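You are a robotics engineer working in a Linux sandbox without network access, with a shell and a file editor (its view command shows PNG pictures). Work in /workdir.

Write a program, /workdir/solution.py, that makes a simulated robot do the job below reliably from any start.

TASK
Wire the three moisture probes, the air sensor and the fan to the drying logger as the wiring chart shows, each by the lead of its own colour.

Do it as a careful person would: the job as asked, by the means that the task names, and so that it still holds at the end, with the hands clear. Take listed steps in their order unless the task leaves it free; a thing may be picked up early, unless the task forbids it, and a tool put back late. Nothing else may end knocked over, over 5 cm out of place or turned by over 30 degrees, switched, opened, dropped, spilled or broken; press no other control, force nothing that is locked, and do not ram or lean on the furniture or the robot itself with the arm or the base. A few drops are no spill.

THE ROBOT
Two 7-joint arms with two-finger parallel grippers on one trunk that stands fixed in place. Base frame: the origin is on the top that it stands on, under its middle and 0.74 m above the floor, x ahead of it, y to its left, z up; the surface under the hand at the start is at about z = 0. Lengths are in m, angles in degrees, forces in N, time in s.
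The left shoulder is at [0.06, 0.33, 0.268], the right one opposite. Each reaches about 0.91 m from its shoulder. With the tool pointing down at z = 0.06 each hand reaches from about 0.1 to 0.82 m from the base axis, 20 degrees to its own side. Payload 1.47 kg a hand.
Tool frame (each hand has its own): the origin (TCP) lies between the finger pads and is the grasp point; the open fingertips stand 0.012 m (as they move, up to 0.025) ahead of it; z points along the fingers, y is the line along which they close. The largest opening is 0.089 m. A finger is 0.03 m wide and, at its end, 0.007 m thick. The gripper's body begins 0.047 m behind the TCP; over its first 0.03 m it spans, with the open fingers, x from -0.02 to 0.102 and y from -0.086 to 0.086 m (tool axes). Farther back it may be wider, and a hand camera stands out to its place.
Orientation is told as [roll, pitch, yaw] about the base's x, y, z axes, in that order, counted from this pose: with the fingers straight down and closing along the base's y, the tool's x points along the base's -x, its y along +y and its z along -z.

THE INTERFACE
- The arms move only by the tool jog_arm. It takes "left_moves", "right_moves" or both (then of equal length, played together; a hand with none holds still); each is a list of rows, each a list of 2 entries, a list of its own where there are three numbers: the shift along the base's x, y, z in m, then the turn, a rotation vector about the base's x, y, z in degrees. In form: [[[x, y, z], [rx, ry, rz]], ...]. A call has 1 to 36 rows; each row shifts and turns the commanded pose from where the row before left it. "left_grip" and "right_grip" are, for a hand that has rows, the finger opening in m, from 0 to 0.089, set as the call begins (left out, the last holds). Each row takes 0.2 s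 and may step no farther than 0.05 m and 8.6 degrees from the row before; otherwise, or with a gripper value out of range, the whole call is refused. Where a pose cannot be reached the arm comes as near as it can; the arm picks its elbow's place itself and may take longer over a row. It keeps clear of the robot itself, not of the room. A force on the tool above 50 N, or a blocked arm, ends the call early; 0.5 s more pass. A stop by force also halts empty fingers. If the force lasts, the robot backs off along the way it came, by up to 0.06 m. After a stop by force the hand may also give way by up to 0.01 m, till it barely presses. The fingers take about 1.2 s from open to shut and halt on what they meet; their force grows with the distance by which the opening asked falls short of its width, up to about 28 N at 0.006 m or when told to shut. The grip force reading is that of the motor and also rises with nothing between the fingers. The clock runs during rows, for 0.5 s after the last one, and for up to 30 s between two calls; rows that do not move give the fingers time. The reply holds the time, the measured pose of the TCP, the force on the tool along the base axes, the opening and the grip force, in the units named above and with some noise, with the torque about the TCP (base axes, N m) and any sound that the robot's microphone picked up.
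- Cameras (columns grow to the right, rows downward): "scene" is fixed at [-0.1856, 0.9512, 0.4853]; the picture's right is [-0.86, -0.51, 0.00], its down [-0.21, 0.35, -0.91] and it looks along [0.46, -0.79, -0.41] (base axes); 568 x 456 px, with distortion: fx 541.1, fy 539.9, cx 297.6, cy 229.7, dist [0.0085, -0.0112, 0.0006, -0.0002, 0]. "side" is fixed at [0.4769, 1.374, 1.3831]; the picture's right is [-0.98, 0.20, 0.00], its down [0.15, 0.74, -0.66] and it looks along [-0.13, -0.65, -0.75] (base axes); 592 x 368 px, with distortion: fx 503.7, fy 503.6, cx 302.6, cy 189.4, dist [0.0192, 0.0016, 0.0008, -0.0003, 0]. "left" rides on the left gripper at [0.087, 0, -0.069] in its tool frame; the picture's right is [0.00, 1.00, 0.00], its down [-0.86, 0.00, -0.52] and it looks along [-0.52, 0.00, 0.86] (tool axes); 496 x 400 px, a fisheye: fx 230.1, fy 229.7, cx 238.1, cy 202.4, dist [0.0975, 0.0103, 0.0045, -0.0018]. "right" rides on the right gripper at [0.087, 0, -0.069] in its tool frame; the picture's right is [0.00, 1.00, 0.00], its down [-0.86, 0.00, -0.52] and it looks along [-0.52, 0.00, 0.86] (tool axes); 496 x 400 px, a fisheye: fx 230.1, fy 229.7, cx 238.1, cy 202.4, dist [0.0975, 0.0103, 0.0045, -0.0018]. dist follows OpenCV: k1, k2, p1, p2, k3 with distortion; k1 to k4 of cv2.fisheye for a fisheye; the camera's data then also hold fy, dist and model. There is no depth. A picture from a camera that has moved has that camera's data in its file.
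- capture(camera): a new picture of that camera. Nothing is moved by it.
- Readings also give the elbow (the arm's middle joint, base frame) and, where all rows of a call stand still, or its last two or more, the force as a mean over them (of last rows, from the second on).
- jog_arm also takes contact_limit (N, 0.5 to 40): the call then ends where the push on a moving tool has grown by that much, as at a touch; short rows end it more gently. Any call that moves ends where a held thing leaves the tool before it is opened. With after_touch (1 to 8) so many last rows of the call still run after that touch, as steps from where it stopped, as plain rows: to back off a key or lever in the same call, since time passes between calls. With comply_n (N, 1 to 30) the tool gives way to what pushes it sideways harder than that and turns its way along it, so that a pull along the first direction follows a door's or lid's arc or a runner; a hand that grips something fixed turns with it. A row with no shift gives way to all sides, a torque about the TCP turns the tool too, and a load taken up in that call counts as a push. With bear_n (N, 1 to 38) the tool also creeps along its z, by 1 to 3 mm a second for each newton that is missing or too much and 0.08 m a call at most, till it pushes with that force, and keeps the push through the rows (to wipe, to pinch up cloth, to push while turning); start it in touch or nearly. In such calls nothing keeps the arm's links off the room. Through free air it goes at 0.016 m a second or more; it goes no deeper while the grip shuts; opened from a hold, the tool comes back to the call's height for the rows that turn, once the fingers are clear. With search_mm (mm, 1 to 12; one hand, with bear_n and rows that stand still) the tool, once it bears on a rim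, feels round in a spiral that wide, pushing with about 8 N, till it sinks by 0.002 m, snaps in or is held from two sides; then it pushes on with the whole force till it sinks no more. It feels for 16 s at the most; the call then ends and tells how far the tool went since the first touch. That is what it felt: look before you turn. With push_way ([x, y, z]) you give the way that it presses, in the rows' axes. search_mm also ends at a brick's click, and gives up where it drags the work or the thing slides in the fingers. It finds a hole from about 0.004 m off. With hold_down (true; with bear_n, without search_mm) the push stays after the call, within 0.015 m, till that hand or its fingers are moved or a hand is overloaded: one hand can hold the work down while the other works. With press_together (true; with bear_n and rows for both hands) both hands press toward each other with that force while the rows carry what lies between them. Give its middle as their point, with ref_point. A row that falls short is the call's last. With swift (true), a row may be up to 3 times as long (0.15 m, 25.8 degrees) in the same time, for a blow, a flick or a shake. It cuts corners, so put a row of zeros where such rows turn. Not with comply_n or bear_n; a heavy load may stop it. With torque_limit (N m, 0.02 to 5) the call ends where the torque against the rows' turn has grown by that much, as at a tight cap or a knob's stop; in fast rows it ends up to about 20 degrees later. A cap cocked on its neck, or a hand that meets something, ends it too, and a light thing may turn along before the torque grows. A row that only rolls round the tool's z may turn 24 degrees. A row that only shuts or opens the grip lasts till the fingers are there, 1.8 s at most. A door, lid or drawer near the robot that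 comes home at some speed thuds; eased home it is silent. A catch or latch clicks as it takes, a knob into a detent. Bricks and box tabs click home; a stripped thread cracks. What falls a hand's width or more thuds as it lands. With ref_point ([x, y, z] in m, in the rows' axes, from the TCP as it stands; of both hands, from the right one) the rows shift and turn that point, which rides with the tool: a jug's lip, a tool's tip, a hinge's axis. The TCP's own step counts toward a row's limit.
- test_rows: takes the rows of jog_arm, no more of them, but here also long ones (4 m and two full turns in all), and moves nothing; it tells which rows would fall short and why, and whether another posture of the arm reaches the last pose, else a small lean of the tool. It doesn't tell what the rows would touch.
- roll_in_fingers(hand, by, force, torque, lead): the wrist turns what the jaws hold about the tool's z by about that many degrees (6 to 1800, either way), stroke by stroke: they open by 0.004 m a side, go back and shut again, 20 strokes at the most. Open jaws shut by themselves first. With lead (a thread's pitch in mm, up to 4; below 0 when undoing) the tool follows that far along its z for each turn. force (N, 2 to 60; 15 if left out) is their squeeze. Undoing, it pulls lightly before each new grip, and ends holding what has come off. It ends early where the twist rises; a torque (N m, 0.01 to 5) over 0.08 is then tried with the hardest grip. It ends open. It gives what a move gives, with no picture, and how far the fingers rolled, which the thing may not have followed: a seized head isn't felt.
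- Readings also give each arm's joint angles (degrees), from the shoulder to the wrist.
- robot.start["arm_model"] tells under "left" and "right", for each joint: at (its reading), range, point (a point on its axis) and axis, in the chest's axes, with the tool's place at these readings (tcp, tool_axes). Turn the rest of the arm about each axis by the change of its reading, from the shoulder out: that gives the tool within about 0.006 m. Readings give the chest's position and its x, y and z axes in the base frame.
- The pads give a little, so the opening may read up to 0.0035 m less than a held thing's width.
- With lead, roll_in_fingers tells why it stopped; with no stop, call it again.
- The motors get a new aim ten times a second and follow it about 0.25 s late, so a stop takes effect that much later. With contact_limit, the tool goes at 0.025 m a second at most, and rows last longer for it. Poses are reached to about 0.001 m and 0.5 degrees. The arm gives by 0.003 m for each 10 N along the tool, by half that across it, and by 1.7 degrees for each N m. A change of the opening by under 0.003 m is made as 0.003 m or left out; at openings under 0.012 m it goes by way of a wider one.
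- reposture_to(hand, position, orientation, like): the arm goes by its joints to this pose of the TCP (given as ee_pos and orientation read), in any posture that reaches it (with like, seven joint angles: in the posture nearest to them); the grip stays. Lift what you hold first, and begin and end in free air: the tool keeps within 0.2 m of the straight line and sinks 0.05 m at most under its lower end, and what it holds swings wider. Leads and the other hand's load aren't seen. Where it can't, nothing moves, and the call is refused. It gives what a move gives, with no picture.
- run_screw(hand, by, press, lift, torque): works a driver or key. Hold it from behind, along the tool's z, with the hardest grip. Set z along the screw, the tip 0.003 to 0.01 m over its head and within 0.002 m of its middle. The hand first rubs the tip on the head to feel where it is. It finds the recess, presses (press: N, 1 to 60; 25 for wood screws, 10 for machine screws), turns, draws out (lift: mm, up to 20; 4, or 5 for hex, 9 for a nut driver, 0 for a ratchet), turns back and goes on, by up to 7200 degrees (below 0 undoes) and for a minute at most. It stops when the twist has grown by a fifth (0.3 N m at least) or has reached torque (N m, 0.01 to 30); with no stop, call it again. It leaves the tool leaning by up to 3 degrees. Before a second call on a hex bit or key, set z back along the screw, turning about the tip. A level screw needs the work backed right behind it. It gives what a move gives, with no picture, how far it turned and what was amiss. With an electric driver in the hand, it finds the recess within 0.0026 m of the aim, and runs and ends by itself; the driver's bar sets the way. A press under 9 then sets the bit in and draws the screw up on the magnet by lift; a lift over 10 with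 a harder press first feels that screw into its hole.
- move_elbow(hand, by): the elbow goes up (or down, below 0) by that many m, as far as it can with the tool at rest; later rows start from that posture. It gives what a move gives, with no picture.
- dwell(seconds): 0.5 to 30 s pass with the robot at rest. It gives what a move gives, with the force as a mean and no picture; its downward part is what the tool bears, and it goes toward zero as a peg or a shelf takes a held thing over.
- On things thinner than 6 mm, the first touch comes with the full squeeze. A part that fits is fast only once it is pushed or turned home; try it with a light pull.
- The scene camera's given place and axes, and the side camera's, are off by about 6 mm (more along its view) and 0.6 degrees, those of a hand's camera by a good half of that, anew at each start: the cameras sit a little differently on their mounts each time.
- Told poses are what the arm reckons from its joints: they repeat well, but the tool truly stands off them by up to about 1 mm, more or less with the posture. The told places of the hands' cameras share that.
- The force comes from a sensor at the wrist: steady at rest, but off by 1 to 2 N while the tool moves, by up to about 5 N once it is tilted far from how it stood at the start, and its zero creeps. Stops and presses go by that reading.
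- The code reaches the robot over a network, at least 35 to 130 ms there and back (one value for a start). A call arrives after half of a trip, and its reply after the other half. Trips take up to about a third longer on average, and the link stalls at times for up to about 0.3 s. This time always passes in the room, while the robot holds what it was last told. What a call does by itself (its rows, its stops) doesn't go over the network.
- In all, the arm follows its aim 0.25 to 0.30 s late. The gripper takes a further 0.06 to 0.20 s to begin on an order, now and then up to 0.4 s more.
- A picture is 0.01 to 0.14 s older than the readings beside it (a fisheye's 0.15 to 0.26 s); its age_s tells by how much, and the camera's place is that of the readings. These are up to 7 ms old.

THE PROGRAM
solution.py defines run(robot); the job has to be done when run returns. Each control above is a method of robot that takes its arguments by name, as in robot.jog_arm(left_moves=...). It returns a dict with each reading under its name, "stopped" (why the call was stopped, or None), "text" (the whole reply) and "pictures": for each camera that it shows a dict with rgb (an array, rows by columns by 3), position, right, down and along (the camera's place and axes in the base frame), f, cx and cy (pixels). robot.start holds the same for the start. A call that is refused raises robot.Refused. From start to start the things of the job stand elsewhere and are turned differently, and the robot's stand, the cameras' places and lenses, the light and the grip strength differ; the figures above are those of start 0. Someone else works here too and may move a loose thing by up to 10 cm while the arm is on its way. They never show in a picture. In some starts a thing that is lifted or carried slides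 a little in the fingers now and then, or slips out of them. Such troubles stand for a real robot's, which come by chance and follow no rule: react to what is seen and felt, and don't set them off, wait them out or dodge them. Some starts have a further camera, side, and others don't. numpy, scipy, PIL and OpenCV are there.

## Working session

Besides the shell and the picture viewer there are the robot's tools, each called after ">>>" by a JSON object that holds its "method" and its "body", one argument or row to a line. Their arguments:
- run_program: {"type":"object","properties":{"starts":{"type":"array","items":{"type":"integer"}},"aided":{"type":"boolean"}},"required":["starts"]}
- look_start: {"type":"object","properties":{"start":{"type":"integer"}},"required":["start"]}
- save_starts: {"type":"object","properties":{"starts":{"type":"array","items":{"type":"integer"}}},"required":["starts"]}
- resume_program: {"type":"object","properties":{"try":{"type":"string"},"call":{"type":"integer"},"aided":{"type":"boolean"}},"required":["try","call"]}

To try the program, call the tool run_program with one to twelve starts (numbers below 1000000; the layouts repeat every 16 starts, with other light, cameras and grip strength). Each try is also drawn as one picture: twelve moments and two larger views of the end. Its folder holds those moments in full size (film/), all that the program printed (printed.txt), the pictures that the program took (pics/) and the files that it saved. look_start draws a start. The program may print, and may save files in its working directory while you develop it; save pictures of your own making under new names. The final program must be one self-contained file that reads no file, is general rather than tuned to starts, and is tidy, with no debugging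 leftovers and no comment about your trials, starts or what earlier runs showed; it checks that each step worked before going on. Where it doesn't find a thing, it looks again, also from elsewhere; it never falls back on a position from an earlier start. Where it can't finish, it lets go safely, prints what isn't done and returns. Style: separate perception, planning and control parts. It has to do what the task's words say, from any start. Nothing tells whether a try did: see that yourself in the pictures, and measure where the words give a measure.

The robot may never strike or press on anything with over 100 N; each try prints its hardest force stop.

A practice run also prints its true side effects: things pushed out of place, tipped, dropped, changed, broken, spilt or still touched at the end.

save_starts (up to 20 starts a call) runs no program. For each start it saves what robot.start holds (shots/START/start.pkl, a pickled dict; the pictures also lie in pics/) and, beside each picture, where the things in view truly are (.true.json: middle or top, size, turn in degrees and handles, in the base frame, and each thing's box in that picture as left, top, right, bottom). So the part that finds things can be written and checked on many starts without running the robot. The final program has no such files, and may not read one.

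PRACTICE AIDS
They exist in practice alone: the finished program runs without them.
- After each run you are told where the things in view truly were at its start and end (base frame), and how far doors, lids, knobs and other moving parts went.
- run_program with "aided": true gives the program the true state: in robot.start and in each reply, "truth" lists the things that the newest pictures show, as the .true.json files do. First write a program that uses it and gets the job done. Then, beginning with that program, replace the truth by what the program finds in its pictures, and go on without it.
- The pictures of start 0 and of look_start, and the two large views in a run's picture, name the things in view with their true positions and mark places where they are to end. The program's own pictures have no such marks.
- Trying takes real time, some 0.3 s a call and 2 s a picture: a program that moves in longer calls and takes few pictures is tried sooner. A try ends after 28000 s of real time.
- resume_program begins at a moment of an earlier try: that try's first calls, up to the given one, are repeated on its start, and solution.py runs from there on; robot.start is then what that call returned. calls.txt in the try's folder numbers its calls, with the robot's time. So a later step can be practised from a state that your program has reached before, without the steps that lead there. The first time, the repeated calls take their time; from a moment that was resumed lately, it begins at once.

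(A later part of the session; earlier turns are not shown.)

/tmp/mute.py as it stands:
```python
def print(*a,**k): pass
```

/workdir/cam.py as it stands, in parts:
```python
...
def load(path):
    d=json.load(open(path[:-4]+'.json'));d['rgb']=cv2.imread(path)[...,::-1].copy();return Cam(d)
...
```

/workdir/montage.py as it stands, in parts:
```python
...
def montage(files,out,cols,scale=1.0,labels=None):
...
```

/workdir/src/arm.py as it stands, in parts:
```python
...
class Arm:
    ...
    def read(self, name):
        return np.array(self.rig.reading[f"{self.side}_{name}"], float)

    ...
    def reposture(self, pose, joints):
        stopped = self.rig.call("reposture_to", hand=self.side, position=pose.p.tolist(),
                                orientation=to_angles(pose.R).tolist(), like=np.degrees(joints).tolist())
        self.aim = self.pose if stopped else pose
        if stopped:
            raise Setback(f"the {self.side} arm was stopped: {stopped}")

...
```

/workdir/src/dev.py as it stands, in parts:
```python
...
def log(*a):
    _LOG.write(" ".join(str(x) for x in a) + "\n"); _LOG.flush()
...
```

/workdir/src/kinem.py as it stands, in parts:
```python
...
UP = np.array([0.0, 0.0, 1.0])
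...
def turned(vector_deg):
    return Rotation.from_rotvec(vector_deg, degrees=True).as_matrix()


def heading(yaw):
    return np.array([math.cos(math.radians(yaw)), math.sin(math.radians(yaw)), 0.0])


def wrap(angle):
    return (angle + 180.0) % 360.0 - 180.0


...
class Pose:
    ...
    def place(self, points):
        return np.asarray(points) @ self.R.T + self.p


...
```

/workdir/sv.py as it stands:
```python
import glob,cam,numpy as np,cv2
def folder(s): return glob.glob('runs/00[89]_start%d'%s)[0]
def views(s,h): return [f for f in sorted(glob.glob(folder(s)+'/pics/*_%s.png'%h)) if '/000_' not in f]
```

```bash
cd /workdir; cat > src/see1.py <<'EOF'


# ----------------------------------------------------------------------------
# Perception: cameras
# ----------------------------------------------------------------------------
FINGERTIP_ROW = 24  # pixels below the picture's centre at which the fingers begin
PALM_ROW = 140


class View:
    """A hand camera's picture. `mount` corrects the told place (m) and axes (degrees), in camera axes."""

    def __init__(self, picture, side, opening, mount):
        self.rgb = np.asarray(picture["rgb"], np.float32)
        self.side, self.opening = side, opening
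        self.told_place = np.array(picture["position"], float)
        self.told_axes = Rotation.from_matrix(np.array([picture["right"], picture["down"], picture["along"]]).T).as_matrix()
        self.focal = np.array([picture["f"], picture["fy"]], float)
        self.centre = np.array([picture["cx"], picture["cy"]], float)
        self.lens = np.array(picture["dist"], float)
        self.remount(mount)

    def remount(self, mount):
        self.place = self.told_place + self.told_axes @ mount[:3]
        self.axes = self.told_axes @ turned(mount[3:])

    def project(self, points):
        local = (np.asarray(points) - self.place) @ self.axes
        across = np.hypot(local[..., 0], local[..., 1]) + 1e-12
        angle = np.arctan2(across, local[..., 2])
        radius = angle * np.polyval([*self.lens[::-1], 1.0], angle ** 2)
        return local[..., :2] * (radius / across)[..., None] * self.focal + self.centre

    def rays(self, pixels):
        flat = (np.asarray(pixels, float) - self.centre) / self.focal
        radius = np.linalg.norm(flat, axis=-1) + 1e-12
        angle = radius
        for _ in range(12):
            angle = radius / np.polyval([*self.lens[::-1], 1.0], angle ** 2)
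        return np.concatenate([flat * (np.sin(angle) / radius)[..., None], np.cos(angle)[..., None]], -1) @ self.axes.T

    def onto(self, pixels, point, normal=UP):
        rays = self.rays(pixels)
        return self.place + rays * (((point - self.place) @ normal) / (rays @ normal))[..., None]

    def shows(self, pixels):
        """Which pixels lie in the picture and are not taken up by the gripper."""
        u, v = np.moveaxis(pixels - self.centre, -1, 0)
        inside = (pixels >= 2).all(-1) & (pixels[..., 0] < self.rgb.shape[1] - 3) & (np.hypot(u, v) < 1.15 * self.focal[0])
        between_fingers = (np.abs(u) < 900 * self.opening - 4) & (v < PALM_ROW)
        return inside & ((v < FINGERTIP_ROW) | between_fingers)

    def sample(self, points):
        """The colours at a grid of points, and which of the points are in sight."""
        pixels = self.project(points).astype(np.float32)
        return cv2.remap(self.rgb, pixels[..., 0], pixels[..., 1], cv2.INTER_LINEAR), self.shows(pixels)


def grid(origin, across, down, columns, rows):
    return origin + np.asarray(columns)[None, :, None] * across + np.asarray(rows)[:, None, None] * down


def disc(radius):
    return cv2.getStructuringElement(cv2.MORPH_ELLIPSE, (2 * radius + 1, 2 * radius + 1))


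# ----------------------------------------------------------------------------
# Perception: the devices and their sockets
# ----------------------------------------------------------------------------
COLOURS = ("red", "blue", "yellow", "white", "black")
SOCKET_HEIGHT = 0.045


@dataclass
class Row:
    """The line of the devices' front faces; `ahead` points into the sockets."""
    origin: np.ndarray
    yaw: float

    @property
    def ahead(self):
        return heading(self.yaw)

    @property
    def left(self):
        return heading(self.yaw + 90.0)

    def local(self, points):
        return (np.asarray(points) - self.origin) @ np.array([self.ahead, self.left, UP]).T

    def point(self, ahead, left, height):
        return self.origin + ahead * self.ahead + left * self.left + height * UP


def hole_marks(view, ahead):
    """Pixels of the round dark marks that have a socket's size on a face across `ahead`."""
    value = cv2.GaussianBlur(view.rgb.max(axis=2), (0, 0), 0.7) + 4.0
    darkness = 1.0 - value / cv2.morphologyEx(value, cv2.MORPH_CLOSE, disc(9))
    labels = ndimage.label(darkness > 0.3)[0]
    marks = []
    for index, box in enumerate(ndimage.find_objects(labels), 1):
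        weight = np.where(labels[box] == index, darkness[box], 0.0)
        if not 8 <= np.count_nonzero(weight) <= 300 or weight.max() < 0.42:
            continue
        weight = np.clip(weight - 0.5 * weight.max(), 0.0, None)
        rows, columns = np.nonzero(weight)
        pixels = np.column_stack([columns + box[1].start, rows + box[0].start]).astype(float)
        mark = np.average(pixels, axis=0, weights=weight[rows, columns])
        ray = view.rays(mark)
        if len(pixels) < 6 or ray[2] > -0.2 or ray @ ahead < 0.4 or not view.shows(mark + [0, 5]):
            continue
        middle = view.onto(mark, SOCKET_HEIGHT * UP)
        radii = 2 * np.sqrt(np.linalg.eigvalsh(np.cov(view.onto(pixels, middle, ahead).T, bias=True))[1:])
        angles = np.linspace(0, 2 * np.pi, 16, endpoint=False)[None, :, None]
        ring = view.sample(middle + 0.008 * (np.cos(angles) * np.cross(UP, ahead) + np.sin(angles) * UP))[0].max(axis=2)
        if 0.002 < radii[0] and radii[1] < min(0.0052, 1.6 * radii[0]) and ring.min() > 0.72 * ring.max():
            marks.append(mark)
    return marks


def fit_row(points):
    """The line across the robot's front on which most of the points lie, and which of them do."""
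    best = np.zeros(len(points), bool)
    for yaw in np.arange(-20.0, 20.1, 0.5):
        depth = points @ heading(yaw)
        near = np.abs(depth[:, None] - depth) < 0.007
        if near.sum(axis=1).max() > best.sum():
            best = near[near.sum(axis=1).argmax()]
    slope, x = np.polyfit(points[best, 1], points[best, 0], 1)
    return Row(np.array([x, 0.0, 0.0]), -math.degrees(math.atan(slope))), best


def locate_holes(views):
    """Sockets seen in several views, from left to right, and both cameras' mounts, fitted together."""
    sightings = [(view, mark) for view in views for mark in hole_marks(view, heading(0.0))]
    if len(sightings) < 6:
        return np.empty((0, 3)), {}
    points = np.array([view.onto(mark, SOCKET_HEIGHT * UP) for view, mark in sightings])
    row, on_row = fit_row(points)
    along = row.local(points)[:, 1]
    order = [i for i in np.argsort(-along) if on_row[i]]
    groups = [g for g in np.split(order, np.flatnonzero(np.diff(along[order]) < -0.012) + 1) if len(g) > 1]
    seen = [(sightings[i], hole) for hole, group in enumerate(groups) for i in group]
    sides = sorted({view.side for view in views})

    def unpack(x):
        return dict(zip(sides, x[:6 * len(sides)].reshape(-1, 6))), x[6 * len(sides):].reshape(-1, 3)

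    def misfit(x):
        mounts, holes = unpack(x)
        for view in views:
            view.remount(mounts[view.side])
        slips = [(view.project(holes[hole]) - mark) / 0.4 for (view, mark), hole in seen]
        priors = [mount / np.repeat([0.003, 0.35], 3) for mount in mounts.values()]
        line = holes[:, 0] - np.polyval(np.polyfit(holes[:, 1], holes[:, 0], 1), holes[:, 1])
        return np.concatenate([*slips, *priors, line / 0.0007, (holes[:, 2] - SOCKET_HEIGHT) / 0.0007])

    if len(groups) < 3:
        return np.empty((0, 3)), {}
    first = np.concatenate([np.zeros(6 * len(sides)), *(points[group].mean(axis=0) for group in groups)])
    best = least_squares(misfit, first, loss="soft_l1", x_scale="jac", max_nfev=25).x
    misfit(best)
    mounts, holes = unpack(best)
    return holes, mounts
EOF
cat > pv.py <<'EOF'
import json,glob,sys,time
import cv2,numpy as np,montage
from sv import folder,views as vfiles
def loadsrc(*parts):
    g=sys._getframe(1).f_globals
    for p in ('head','kinem')+parts: exec(compile(open('src/%s.py'%p).read(),'src/%s.py'%p,'exec'),g)
def pic(f):
    d=json.load(open(f[:-4]+'.json'));d['rgb']=cv2.imread(f)[...,::-1].copy();return d
np.set_printoptions(suppress=True,precision=4,linewidth=200)
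EOF
cat > t9.py <<'EOF'
from pv import *
loadsrc('see1')
import pickle
res={}
for s in range(16):
    t=time.time()
    V=[View(pic(f),h,0.089,np.zeros(6)) for h in('left','right') for f in vfiles(s,h)[4:]]
    n=[len(hole_marks(v,heading(0))) for v in V]
    holes,m=locate_holes(V);res[s]=(holes,m)
    print(s,n,len(holes),'x',(holes[:,0]*1000).round(1).min(),(holes[:,0]*1000).round(1).max(),'z',(holes[:,2]*1000).round(1).mean().round(1),'y',(holes[:,1]*1000).round(1),round(time.time()-t,1))
    print('    ',{k:np.r_[v[:3]*1000,v[3:]].round(2).tolist() for k,v in m.items()})
pickle.dump(res,open('tmp/holes.pkl','wb'))
EOF
python t9.py
```

```text
0 [4, 6, 3, 5, 6, 4, 5, 2, 0, 1, 1, 5] 9 x 400.2 400.6 z 45.0 y [ 485.9  391.   288.7  244.8  200.8  156.8  112.8    0.9 -118.8] 1.2
     {'left': [0.13, 1.4, 2.28, 0.04, 0.43, -0.01], 'right': [-1.23, 2.1, 3.71, -0.11, 0.15, -0.25]}
1 [7, 4, 1, 3, 4, 6, 7, 3, 0, 3, 3, 6] 10 x 398.7 399.2 z 45.0 y [ 379.4  284.9  190.    88.1   44.3    0.4  -43.6  -87.6 -199.6 -319.5] 1.2
     {'left': [-0.88, -0.93, 3.1, -0.27, -0.28, -0.23], 'right': [0.31, -1.81, 3.7, -0.13, 0.33, -0.01]}
2 [4, 0, 0, 0, 1, 3, 3, 6, 3, 6, 6, 3] 9 x 399.3 399.9 z 45.0 y [  79.8  -15.2 -110.1 -212.1 -256.  -300.  -344.  -388.1 -500. ] 1.0
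     {'left': [1.38, 4.98, -3.1, -0.25, -0.02, -0.11], 'right': [0.2, 0.74, -4.55, 0.05, -0.05, -0.27]}
3 [4, 1, 0, 2, 3, 6, 7, 5, 1, 5, 4, 6] 10 x 398.9 400.5 z 45.0 y [ 281.   186.2   90.9  -11.3  -55.2  -99.1 -143.  -187.  -299.  -419. ] 1.2
     {'left': [-0.17, 1.06, -0.24, -0.28, -0.08, 0.0], 'right': [0.16, 0.63, -2.78, -0.19, 0.03, -0.11]}
4 [7, 3, 1, 3, 4, 6, 7, 3, 0, 3, 3, 6] 10 x 399.5 400.3 z 45.0 y [ 378.8  283.7  188.6   86.6   42.7   -1.4  -45.2  -89.1 -200.7 -320.9] 1.5
     {'left': [-6.72, 0.32, 6.18, -0.03, 0.14, 0.01], 'right': [4.25, 2.46, -4.12, 0.17, -0.7, 0.44]}
5 [5, 1, 0, 0, 1, 2, 1, 5, 3, 6, 6, 3] 9 x 399.5 399.7 z 45.0 y [  79.6  -15.5 -110.4 -212.5 -256.4 -300.4 -344.5 -388.4 -500.6] 1.0
     {'left': [0.27, -2.05, 0.64, -0.26, -0.1, 0.09], 'right': [2.87, -1.92, -5.07, -0.3, -0.12, -0.02]}
6 [6, 3, 1, 3, 4, 6, 7, 2, 0, 3, 3, 6] 10 x 398.6 399.3 z 45.0 y [ 379.8  285.   190.    88.    44.2    0.2  -43.7  -87.7 -199.8 -319.7] 1.1
     {'left': [-0.01, 0.06, 5.34, -0.25, 0.21, 0.18], 'right': [1.49, -0.13, -1.07, -0.09, -0.23, 0.02]}
7 [5, 7, 3, 5, 7, 4, 6, 2, 0, 1, 1, 5] 9 x 399.1 399.7 z 45.0 y [ 485.   390.1  287.9  244.   200.   156.   111.9   -0.1 -120. ] 1.2
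     {'left': [2.27, 2.76, 1.66, -0.33, -0.05, 0.19], 'right': [-0.4, -2.67, 7.36, -0.02, -0.24, -0.05]}
8 [7, 6, 1, 3, 4, 7, 7, 2, 0, 3, 3, 7] 10 x 399.9 400.7 z 45.0 y [ 380.7  285.3  189.9   87.7   43.7   -0.4  -44.5  -88.6 -200.6 -320.5] 1.3
     {'left': [0.97, 4.71, -0.91, -0.37, -0.06, 0.1], 'right': [-2.9, -0.03, -7.38, 0.0, 0.15, 0.28]}
9 [5, 7, 3, 5, 6, 3, 3, 0, 0, 1, 1, 5] 9 x 398.8 399.7 z 45.0 y [ 485.2  390.1  288.   243.9  200.   156.   111.9   -0.1 -120.3] 1.2
     {'left': [0.16, -4.23, 3.92, -0.08, 0.12, -0.1], 'right': [1.42, 2.33, 11.36, -0.13, -0.03, -0.2]}
10 [6, 8, 3, 5, 7, 3, 7, 2, 0, 1, 1, 6] 9 x 399.2 399.7 z 45.0 y [ 484.   388.9  287.2  243.2  199.   154.8  110.8   -1.1 -120.9] 1.2
     {'left': [0.32, 2.47, 0.55, 0.05, -0.05, 0.25], 'right': [-3.39, 0.61, -6.66, 0.01, 0.02, 0.11]}
11 [7, 1, 0, 1, 2, 4, 5, 6, 2, 6, 6, 4] 9 x 398.6 399.5 z 45.0 y [ 180.4   85.2  -10.  -112.1 -156.1 -200.1 -244.1 -288.1 -400.3] 1.1
     {'left': [3.68, -1.3, -1.61, -0.02, 0.31, 0.31], 'right': [-0.58, -1.9, -0.38, -0.17, 0.27, -0.09]}
12 [7, 3, 1, 3, 4, 6, 7, 2, 0, 3, 3, 7] 10 x 398.8 399.3 z 45.0 y [ 379.4  284.4  189.3   87.4   43.5   -0.4  -44.3  -88.3 -200.1 -320. ] 1.2
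     {'left': [-1.44, -3.51, -3.28, -0.18, 0.21, -0.02], 'right': [3.02, -1.32, -6.46, 0.1, -0.01, -0.24]}
13 [6, 6, 3, 5, 6, 3, 5, 1, 0, 1, 1, 5] 9 x 399.4 399.6 z 45.0 y [ 485.1  390.1  288.1  244.1  200.1  156.1  112.1    0.2 -119.6] 1.1
     {'left': [2.32, 3.4, 0.85, -0.08, -0.17, 0.28], 'right': [-1.05, -0.39, 1.78, -0.58, 0.51, -0.1]}
14 [5, 1, 0, 0, 1, 3, 5, 7, 3, 6, 6, 3] 9 x 398.8 399.1 z 45.0 y [  80.4  -14.7 -109.4 -211.3 -255.3 -299.4 -343.3 -387.3 -499.4] 1.1
     {'left': [2.39, -2.72, -4.21, -0.3, -0.01, -0.12], 'right': [1.58, 2.74, 3.71, -0.07, 0.02, -0.57]}
15 [7, 4, 1, 3, 4, 6, 7, 3, 0, 2, 3, 7] 10 x 399.8 400.7 z 45.0 y [ 379.7  284.7  189.6   87.4   43.4   -0.6  -44.6  -88.5 -200.5 -320.6] 1.4
     {'left': [-0.53, -0.04, -7.7, 0.04, 0.09, -0.53], 'right': [-0.09, -1.02, 6.17, -0.08, 0.06, -0.23]}
```

```bash
cd /workdir; python - <<'EOF'
import json,glob
for f in glob.glob('shots/1/pics/*.true.json'):
    for t in json.load(open(f))['things']:
        if 'chart' in t['name']:print(t);break
EOF
cat > t10.py <<'EOF'
from pv import *
loadsrc('see1')
import pickle
res=pickle.load(open('tmp/holes.pkl','rb'))
out=[]
for s in (0,2,3,4,9,13):
    holes,m=res[s]
    yc=[h[1] for h,g in zip(holes[1:],holes) if g[1]-h[1]<0.05][1]
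    V=[View(pic(f),h,0.089,m[h]) for h in('left','right') for f in vfiles(s,h)[4:6]]
    v=min(V,key=lambda v:abs(v.place[1]-(yc-0.12)))
    tilt=np.radians(22);dn=-np.array([np.sin(tilt),0,np.cos(tilt)])
    im,ok=v.sample(grid(np.array([0.63,yc-0.12,0.17]),np.array([0,-1,0.]),dn,np.arange(-0.3,0.3,0.001),np.arange(-0.19,0.19,0.001)))
    im[~ok]*=0.5
    V=[View(pic(f),h,0.089,m[h]) for h in('left','right') for f in vfiles(s,h)[6:]]
    v=min(V,key=lambda v:abs(v.place[1]-yc))
    im2,ok=v.sample(grid(np.array([0.4,yc,0.045]),np.array([0,-1,0.]),-UP,np.arange(-0.15,0.15,0.0005),np.arange(-0.045,0.015,0.0005)))
    im2[~ok]*=0.5
    out.append(np.vstack([im,im2]).astype(np.uint8)[...,::-1].copy())
montage.montage(out,'tmp/m.png',3,1.0)
EOF
python t10.py
```

```text
{'name': 'wiring chart', 'centre': [0.647, -0.097, 0.169], 'size': [0.42, 0.17, 0.337], 'yaw': -89.0, 'tilt': 0, 'foot_top_z': [0.0, 0.337], 'box': [352, 50, 463, 273]}
{'name': 'wiring chart', 'centre': [0.647, -0.097, 0.169], 'size': [0.42, 0.17, 0.337], 'yaw': -89.0, 'tilt': 0, 'foot_top_z': [0.0, 0.337], 'box': [337, 31, 597, 315]}
{'name': 'wiring chart', 'centre': [0.647, -0.097, 0.169], 'size': [0.42, 0.17, 0.337], 'yaw': -89.0, 'tilt': 0, 'foot_top_z': [0.0, 0.337], 'box': [112, 215, 373, 375]}
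{'name': 'wiring chart', 'centre': [0.647, -0.097, 0.169], 'size': [0.42, 0.17, 0.337], 'yaw': -89.0, 'tilt': 0, 'foot_top_z': [0.0, 0.337], 'box': [-61, 197, 204, 455]}
```

View /workdir/tmp/m.png

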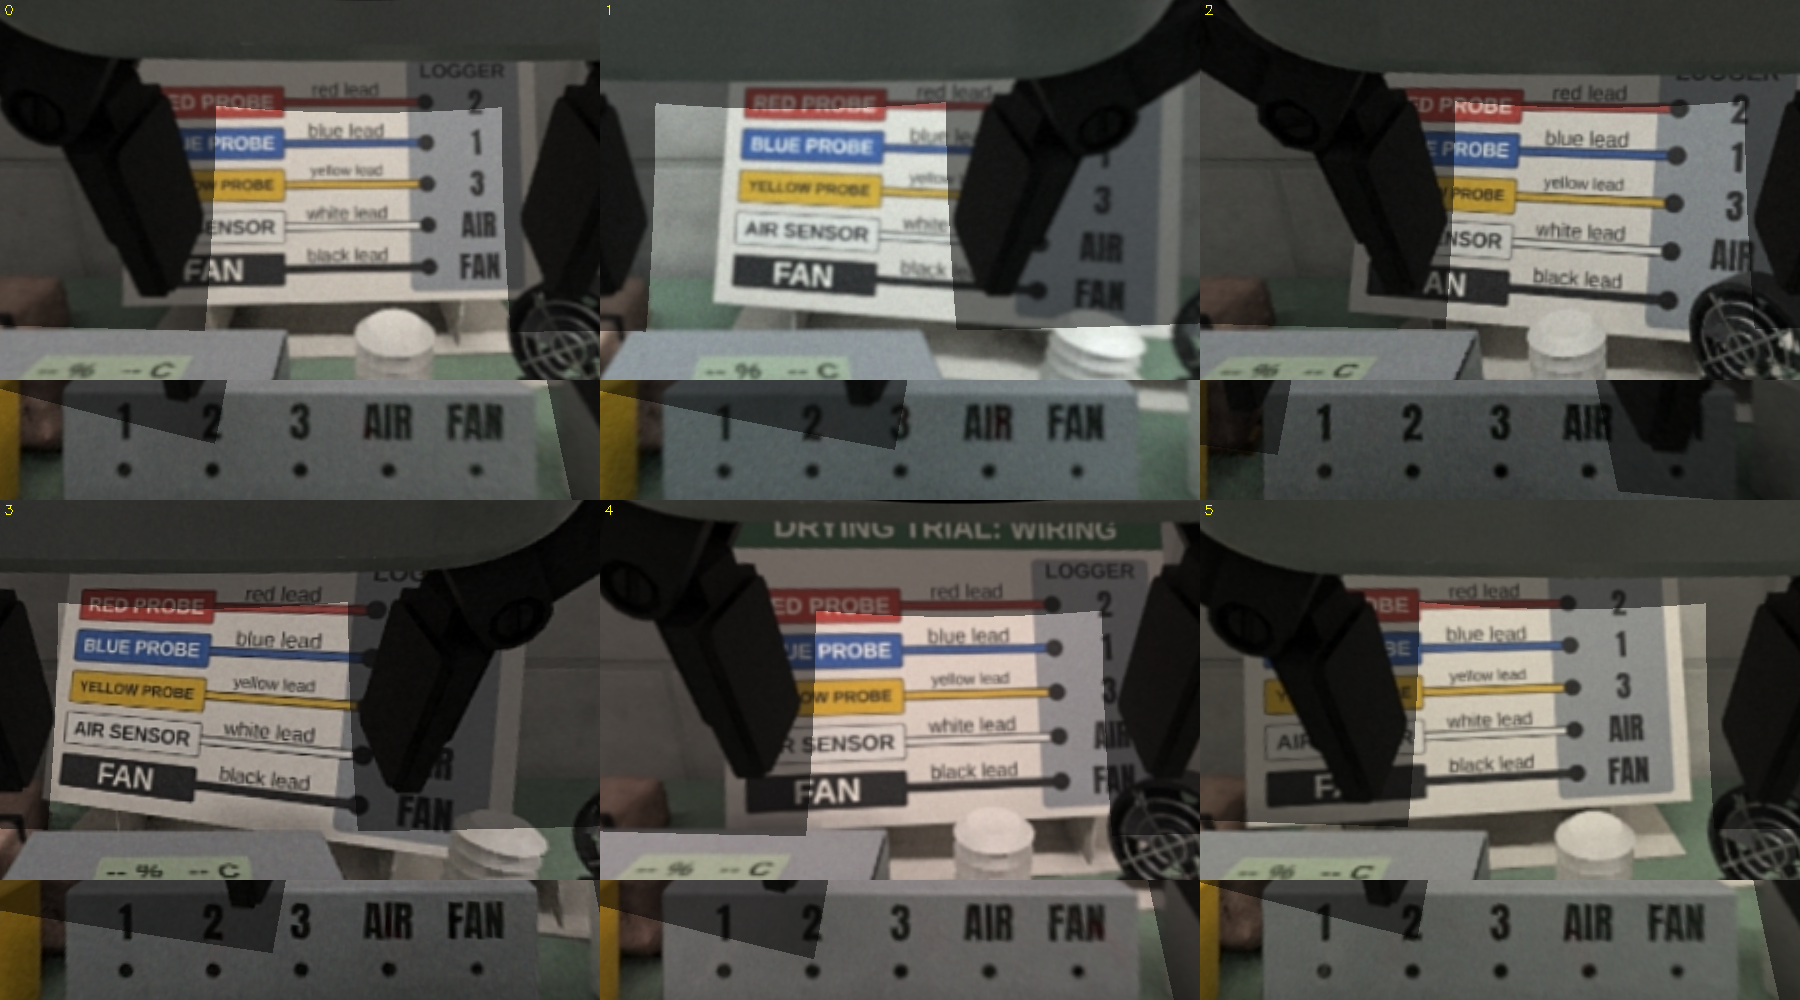

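```bash
cd /workdir; cat > t11.py <<'EOF'
from pv import *
loadsrc('see1')
import pickle
res=pickle.load(open('tmp/holes.pkl','rb'))
def truth(s):
    T={}
    for f in glob.glob('shots/%d/pics/*.true.json'%s):
        for t in json.load(open(f))['things']:
            if t['name'].endswith('plug'):T[tuple(t['centre'])]=t
    return list(T.values())
if __name__=='__main__':
  D={}
  for s in range(16):
    holes,m=res[s]
    V=[View(pic(f),h,0.089,m[h]) for h in('left','right') for f in vfiles(s,h)[:4]]
    for t in truth(s):
        c=np.array(t['centre']);e=heading(t['yaw']+90);n=np.cross(UP,e)
        v=min(V,key=lambda v:abs(v.place[1]-c[1]))
        im,ok=v.sample(grid(c,e,n,np.arange(-0.08,0.06,0.001),np.arange(-0.04,0.04,0.001)))
        tb=np.median(im.reshape(-1,3),axis=0);col=t['name'].split()[0]
        b=(im[37:44,62:80]/tb).reshape(-1,3).mean(0) if col!='black' else (im[37:44,72:90]/tb).reshape(-1,3).mean(0)
        D.setdefault(col,[]).append(b);D.setdefault('table',[]).append(tb/tb[1]);D.setdefault('tb',[]).append(tb)
        if col!='black':
            D.setdefault('pin',[]).append((im[39:42,92:110]/tb).reshape(-1,3).mean(0));D.setdefault('relief',[]).append((im[39:42,47:52]/tb).reshape(-1,3).mean(0))
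        D.setdefault('im',[]).append(np.clip(im/tb*110,0,255).astype(np.uint8)[...,::-1])
  for k,v in D.items():
    if k!='im':v=np.array(v);print(k,np.percentile(v,[3,50,97],axis=0).round(2).tolist())
  montage.montage(D['im'][:80],'tmp/m.png',10,1.35,['']*80)
EOF
python t11.py
```

```text
blue [[0.51, 0.68, 1.24], [0.6, 0.74, 1.32], [0.67, 0.81, 1.45]]
table [[0.82, 1.0, 0.78], [0.89, 1.0, 0.86], [0.96, 1.0, 0.89]]
tb [[75.69, 85.93, 72.1], [98.74, 112.14, 94.42], [124.87, 140.55, 121.8]]
pin [[0.72, 0.66, 0.72], [0.91, 0.82, 0.88], [1.16, 1.02, 1.15]]
relief [[0.34, 0.31, 0.3], [0.42, 0.37, 0.4], [0.55, 0.46, 0.5]]
white [[1.84, 1.59, 1.77], [1.94, 1.68, 1.87], [2.12, 1.86, 2.06]]
red [[1.5, 0.55, 0.56], [1.6, 0.59, 0.61], [1.7, 0.62, 0.65]]
black [[0.48, 0.41, 0.47], [0.57, 0.5, 0.58], [0.63, 0.56, 0.64]]
yellow [[1.6, 1.13, 0.46], [1.8, 1.26, 0.56], [1.95, 1.36, 0.64]]
```

View /workdir/tmp/m.png

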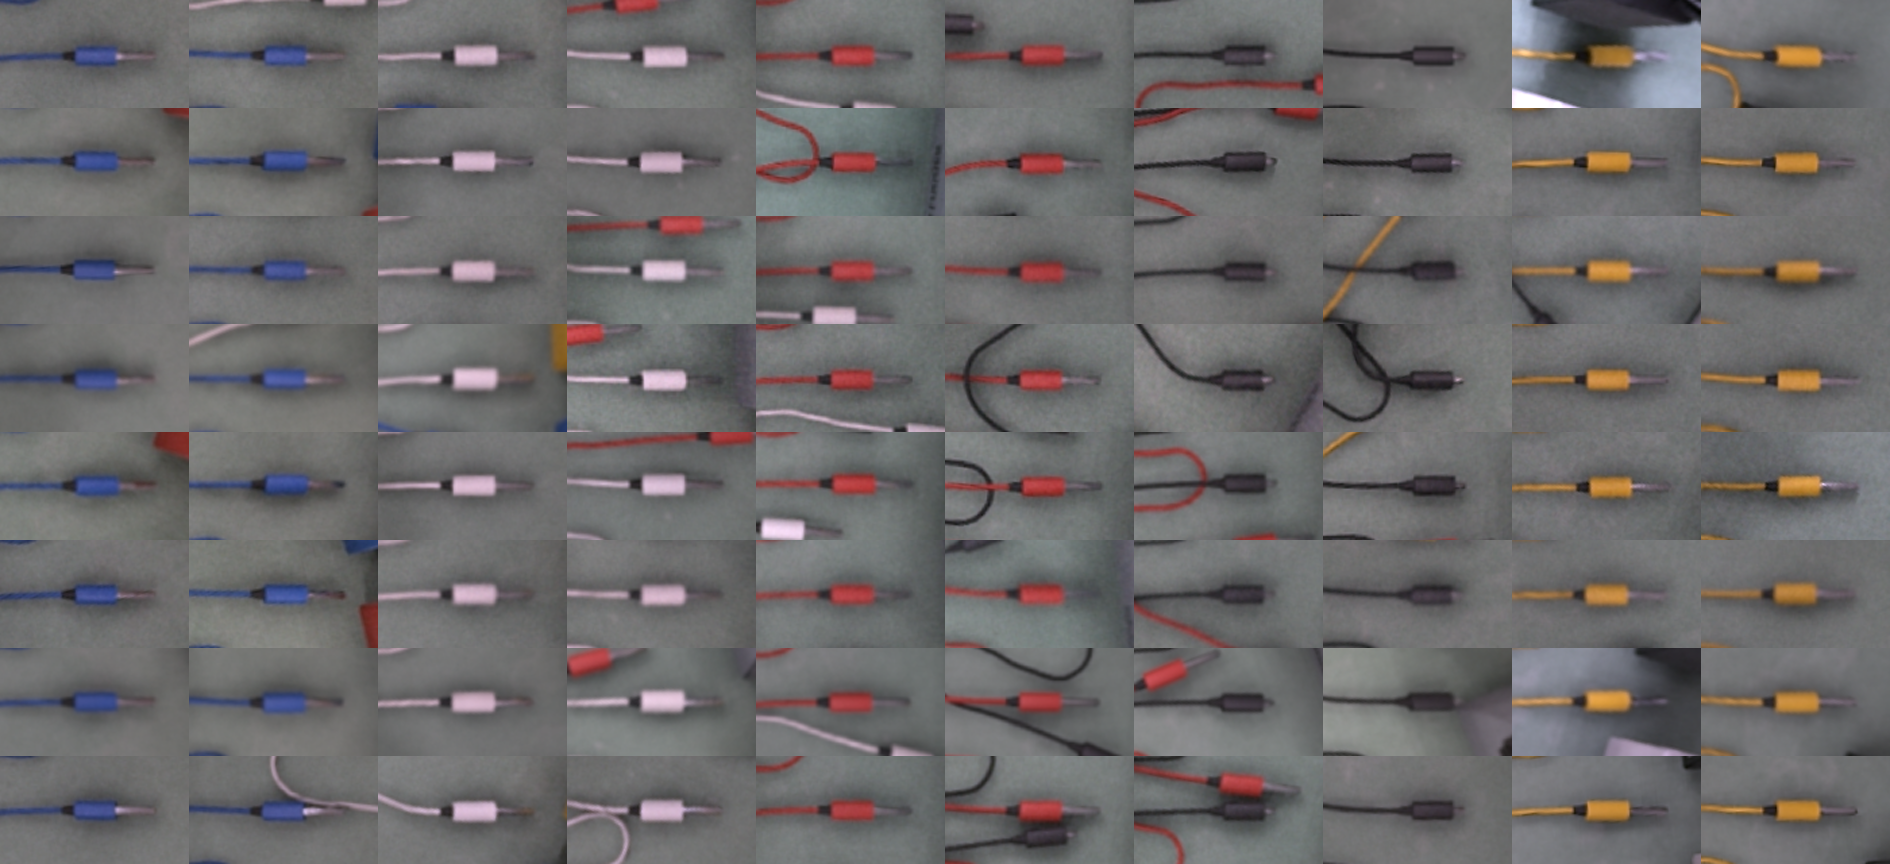

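```bash
cd /workdir; python - <<'EOF'
s=open('src/see1.py').read()
s=s.replace("priors = [mount / np.repeat([0.003, 0.35], 3) for mount in mounts.values()]","priors = [mount / [0.003, 0.003, 0.006, 0.35, 0.35, 0.35] for mount in mounts.values()]")
open('src/see1.py','w').write(s)
EOF
cat > src/see2.py <<'EOF'


@dataclass(eq=False)
class Socket:
    mouth: np.ndarray
    device: str
    label: np.ndarray = None
    lead: str = None
    state: str = "empty"  # "empty", "partly" or "home"


def face_patch(views, row, mouth, half_width, low, high):
    """The face round a socket, at 0.5 mm a pixel, from the nearest view that shows it whole."""
    points = grid(mouth, -row.left, UP, np.arange(-half_width, half_width, 0.0005), np.arange(high, low, -0.0005))
    for view in sorted(views, key=lambda view: np.linalg.norm(view.place - mouth) + abs((view.place - mouth) @ row.left)):
        patch, shown = view.sample(points)
        if shown.all():
            return patch
    return None


def name_sockets(views, row, holes):
    """Each hole with its device: "logger" or the device's colour."""
    sockets = []
    for mouth in holes:
        face, foot = (face_patch(views, row, mouth, 0.012, *span) for span in ((-0.013, -0.007), (-0.038, -0.028)))
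        if face is None or foot is None:
            continue
        red, green, blue = np.median(face, axis=(0, 1)) + 5.0
        if red > 1.7 * green:
            device = "red"
        elif blue > 1.7 * red:
            device = "blue"
        elif min(red, green) > 1.5 * blue:
            device = "yellow"
        elif np.count_nonzero(np.linalg.norm(holes - mouth, axis=1) < 0.065) > 1:
            device = "logger"
        else:
            device = "black" if np.median(foot[..., 1]) < 0.55 * green else "white"
        lettering = face_patch(views, row, mouth, 0.021, 0.010, 0.037) if device == "logger" else None
        sockets.append(Socket(mouth, device, None if lettering is None else glyph(lettering)))
    return sockets


def sockets_complete(sockets):
    devices = sorted(socket.device for socket in sockets if socket.device != "logger" or socket.label is not None)
    return devices == sorted(COLOURS + ("logger",) * len(COLOURS))


# ----------------------------------------------------------------------------
# Perception: the wiring chart
# ----------------------------------------------------------------------------
def glyph(patch):
    """The dark lettering in the middle of a patch, cut out and scaled to a height of 24 pixels."""
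    grey = patch.mean(axis=2)
    paper, ink = np.percentile(grey, [65, 2])
    darkness = np.clip((paper - grey) / max(paper - ink, 0.2 * paper), 0.0, 1.0)
    labels, count = ndimage.label(darkness > 0.5)
    height = len(grey)
    letters = [index for index, (rows, _) in enumerate(ndimage.find_objects(labels), 1)
               if 0.35 * height < rows.stop - rows.start < 0.95 * height]
    if not letters:
        return None
    cut = darkness[ndimage.find_objects(np.isin(labels, letters).astype(int))[0]]
    return cv2.resize(cut, (max(4, round(24 * cut.shape[1] / cut.shape[0])), 24), interpolation=cv2.INTER_AREA)


def likeness(a, b):
    flat = [cv2.GaussianBlur(cv2.resize(g, (24, 24)), (0, 0), 1.2).ravel() for g in (a, b)]
    return np.corrcoef(*flat)[0, 1] - 0.5 * abs(math.log(a.shape[1] / b.shape[1]))


def terminal_dots(sheet):
    """The evenly spaced column of round dots in which the chart's lines end, from the top down."""
    value = sheet.max(axis=2)
    dark = (value < 0.66 * cv2.morphologyEx(value, cv2.MORPH_CLOSE, disc(15))).astype(np.uint8)
    _, _, stats, middles = cv2.connectedComponentsWithStats(cv2.morphologyEx(dark, cv2.MORPH_OPEN, disc(6)))
    dots = middles[(stats[:, 2:4].max(axis=1) < 30)]
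    best, column = 6.0, None
    for top in dots:
        for bottom in dots:
            drop = bottom - top
            if 120 < drop[1] < 220 and abs(drop[0]) < 0.25 * drop[1]:
                gaps = np.linalg.norm(np.linspace(top, bottom, len(COLOURS))[:, None] - dots, axis=2)
                if gaps.min(axis=1).max() < best:
                    best, column = gaps.min(axis=1).max(), dots[gaps.argmin(axis=1)]
    return column


def line_evidence(patch):
    """How much a stretch of one of the chart's lines looks like each of COLOURS."""
    red, green, blue = np.moveaxis(patch / np.percentile(patch, 80, axis=(0, 1)), -1, 0)
    kinds = [red > 1.6 * np.maximum(green, blue), blue > 1.6 * red, green > 1.5 * blue, np.maximum(red, blue) < 0.42]
    shares = [np.median(kind.sum(axis=0)) for kind in kinds]
    return shares[:3] + [3.0 - max(shares), shares[3]]


def read_chart(view, row, logger):
    """The logger's socket for each lead's colour, or None where the picture doesn't settle it."""
    upward = math.cos(CHART_LEAN) * UP + math.sin(CHART_LEAN) * row.ahead
    middle = row.point(0.23, row.local(view.place)[1], 0.17)
    sheet, shown = view.sample(grid(middle, -row.left, -upward, np.arange(-0.35, 0.35, 0.001), np.arange(-0.2, 0.2, 0.001)))
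    sheet[~shown] = 0.0
    dots = terminal_dots(sheet)
    if dots is None:
        return None
    down = (dots[-1] - dots[0]) / (len(dots) - 1) / 41.0

    def beside(dot, near, far, half_height):
        pixels = grid(dot, np.array([1.0, 0.0]), down, np.arange(near, far), np.arange(-half_height, half_height + 1))
        return cv2.remap(sheet, pixels.astype(np.float32), None, cv2.INTER_LINEAR)

    lines = np.array([line_evidence(beside(dot, -42, -26, 11)) for dot in dots])
    entries = [glyph(beside(dot, 18, 80, 19)) for dot in dots]
    if any(entry is None for entry in entries):
        return None
    matches = np.array([[likeness(entry, socket.label) for socket in logger] for entry in entries])
    colours, targets = lines.argmax(axis=1), matches.argmax(axis=1)
    ranked = np.sort(matches, axis=1)
    if len(set(colours)) < len(dots) or len(set(targets)) < len(dots) or (ranked[:, -1] - ranked[:, -2]).min() < 0.08:
        return None
    return {COLOURS[colour]: logger[target] for colour, target in zip(colours, targets)}
EOF
sed -i 's/^SOCKET_HEIGHT = 0.045/SOCKET_HEIGHT = 0.045\nCHART_LEAN = math.radians(22.0)/' src/see1.py
cat > src/see3.py <<'EOF'


# ----------------------------------------------------------------------------
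# Perception: the leads on the table
# ----------------------------------------------------------------------------
BODY_RADIUS, BODY_LENGTH = 0.00725, 0.030
PIN_LENGTH = {colour: 0.0095 if colour == "black" else 0.030 for colour in COLOURS}
TINTS = {"red": (1.0, 0.03), "yellow": (0.36, -0.81), "blue": (-0.21, 0.58)}  # log red/green, blue/green over the table's
LIGHTNESS = {"white": 0.52, "black": -0.7}
BARE = len(COLOURS)
CLEAN, AMONG_CABLES, COVERED = range(3)


class Shares:
    """A view taken apart: for each pixel, how much of each lead's colour it holds and whether it is bare table."""

    def __init__(self, view):
        self.view = view
        logs = np.log(cv2.GaussianBlur(view.rgb, (0, 0), 0.6) + 6.0)
        smooth = cv2.GaussianBlur(logs, (0, 0), 1.5)
        greenness = smooth[..., 1] - (smooth[..., 0] + smooth[..., 2]) / 2
        table = (greenness > 0.07) & (greenness < 0.22) & (np.abs(smooth[..., 0] - smooth[..., 2]) < 0.25)
        weight = cv2.erode(table.astype(np.float32), disc(2))[..., None]
        sums = cv2.resize(np.dstack([logs * weight, weight]), None, fx=0.25, fy=0.25, interpolation=cv2.INTER_AREA)
        sums = cv2.GaussianBlur(sums, (0, 0), 3) + 0.02 * cv2.GaussianBlur(sums, (0, 0), 12) + 1e-4 * sums.mean(axis=(0, 1))
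        logs -= cv2.resize(sums[..., :3] / (sums[..., 3:] + 1e-12), logs.shape[1::-1])
        tint, lightness = logs[..., [0, 2]] - logs[..., 1:2], logs[..., 1]
        strength = np.linalg.norm(tint, axis=2)
        layers = {}
        for colour, pure in TINTS.items():
            along = tint @ pure / np.linalg.norm(pure)
            layers[colour] = np.where(along > 0.86 * strength, along / np.linalg.norm(pure), 0.0)
        tinted = np.clip((np.max(list(layers.values()), axis=0) - 0.3) / 0.15, 0.0, 1.0)
        for colour, pure in LIGHTNESS.items():
            layers[colour] = (1.0 - tinted) * lightness / pure
        colours = np.clip(np.dstack([layers[colour] for colour in COLOURS]), 0.0, 1.0)
        bare = (colours.max(axis=2) < 0.45) & (cv2.GaussianBlur(strength, (0, 0), 1.0) < 0.11)
        self.layers = np.dstack([colours, bare]).astype(np.float32)

    def at(self, points):
        """The shares at a grid of points (all zero where out of sight)."""
        pixels = self.view.project(points).astype(np.float32)
        shares = cv2.remap(self.layers, pixels[..., 0], pixels[..., 1], cv2.INTER_LINEAR)
        return shares * self.view.shows(pixels)[..., None]

    def around(self, centre, yaw, along, across):
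        """The shares on a level patch in a plug's own axes, given in millimetres."""
        return self.at(grid(centre, heading(yaw) / 1000, heading(yaw + 90) / 1000, along, across))


@dataclass
class Plug:
    colour: str
    centre: np.ndarray  # of its body
    yaw: float  # the way its pin points
    score: float
    clutter: int = CLEAN


def plug_template(colour):
    """Weighted marks (along, across, layer, weight) that add up to about 1 on a plug."""
    own, black = COLOURS.index(colour), COLOURS.index("black")
    parts = [(range(-14, 15, 2), (-5, -2, 2, 5), own, 0.75),
             (range(-14, 15, 4), (-12, -10, 10, 12), own, -0.45),
             ((-21, -19, 18, 20), (-6, 6), own, -0.25),
             ((-21, -19), (-1, 1), black, 0.15),
             ((-30, -34, -38), (0,), own, 0.15),
             ((28, 32, 36), (0,), own, -0.15)]
    return np.array([(a, n, layer, weight / len(along) / len(across))
                     for along, across, layer, weight in parts for a in along for n in across])


def fit_plug(shares, colour, centre, reach, yaws):
    """The plug that fits best within `reach` millimetres of a point."""
    marks, half = plug_template(colour), reach + 45
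    span = np.arange(-half, half + 1)
    patch = shares.around(centre, 0.0, span, span)
    layers = marks[:, 2].astype(int)
    best, yaws = np.zeros(2), np.asarray(yaws, float)
    for shifts, turns in ((np.arange(-reach, reach + 1, 2.0), None), (np.arange(-2, 2.1, 0.5), np.arange(-8, 8.1, 2.0))):
        yaws = yaws if turns is None else yaw + turns
        places = (best[0] + shifts + 1j * (best[1] + shifts[:, None])).ravel()
        spots = places[:, None, None] + np.exp(1j * np.radians(yaws))[:, None] * (marks[:, 0] + 1j * marks[:, 1])
        scores = np.zeros(spots.shape[:2])
        for layer in set(layers):
            some = spots[..., layers == layer]
            scores += ndimage.map_coordinates(patch[..., layer], [some.imag + half, some.real + half], order=1) @ marks[layers == layer, 3]
        place, turn = np.unravel_index(scores.argmax(), scores.shape)
        best, yaw = np.array([places[place].real, places[place].imag]), yaws[turn]
    return Plug(colour, centre + np.append(best, 0.0) / 1000, wrap(yaw), scores.max())


def clutter_at(shares, plug):
    """Whether the fingers can take a plug cleanly, only from above other cables, or not at all."""
    own = COLOURS.index(plug.colour)
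    foreign = [layer for layer in range(BARE) if layer != own]
    body = shares.around(plug.centre, plug.yaw, np.arange(-11, 13), np.arange(-4, 5))
    if np.count_nonzero(body[..., foreign].max(axis=2) > 0.55) > 12:
        return COVERED
    clutter = CLEAN
    for side in (-1, 1):
        flank = shares.around(plug.centre, plug.yaw, np.arange(-22, 14), side * np.arange(7, 24))
        flank[:5, :, [own, COLOURS.index("black")]] = 0.0
        taken = (flank[..., :BARE].max(axis=2) > 0.6).astype(np.uint8)
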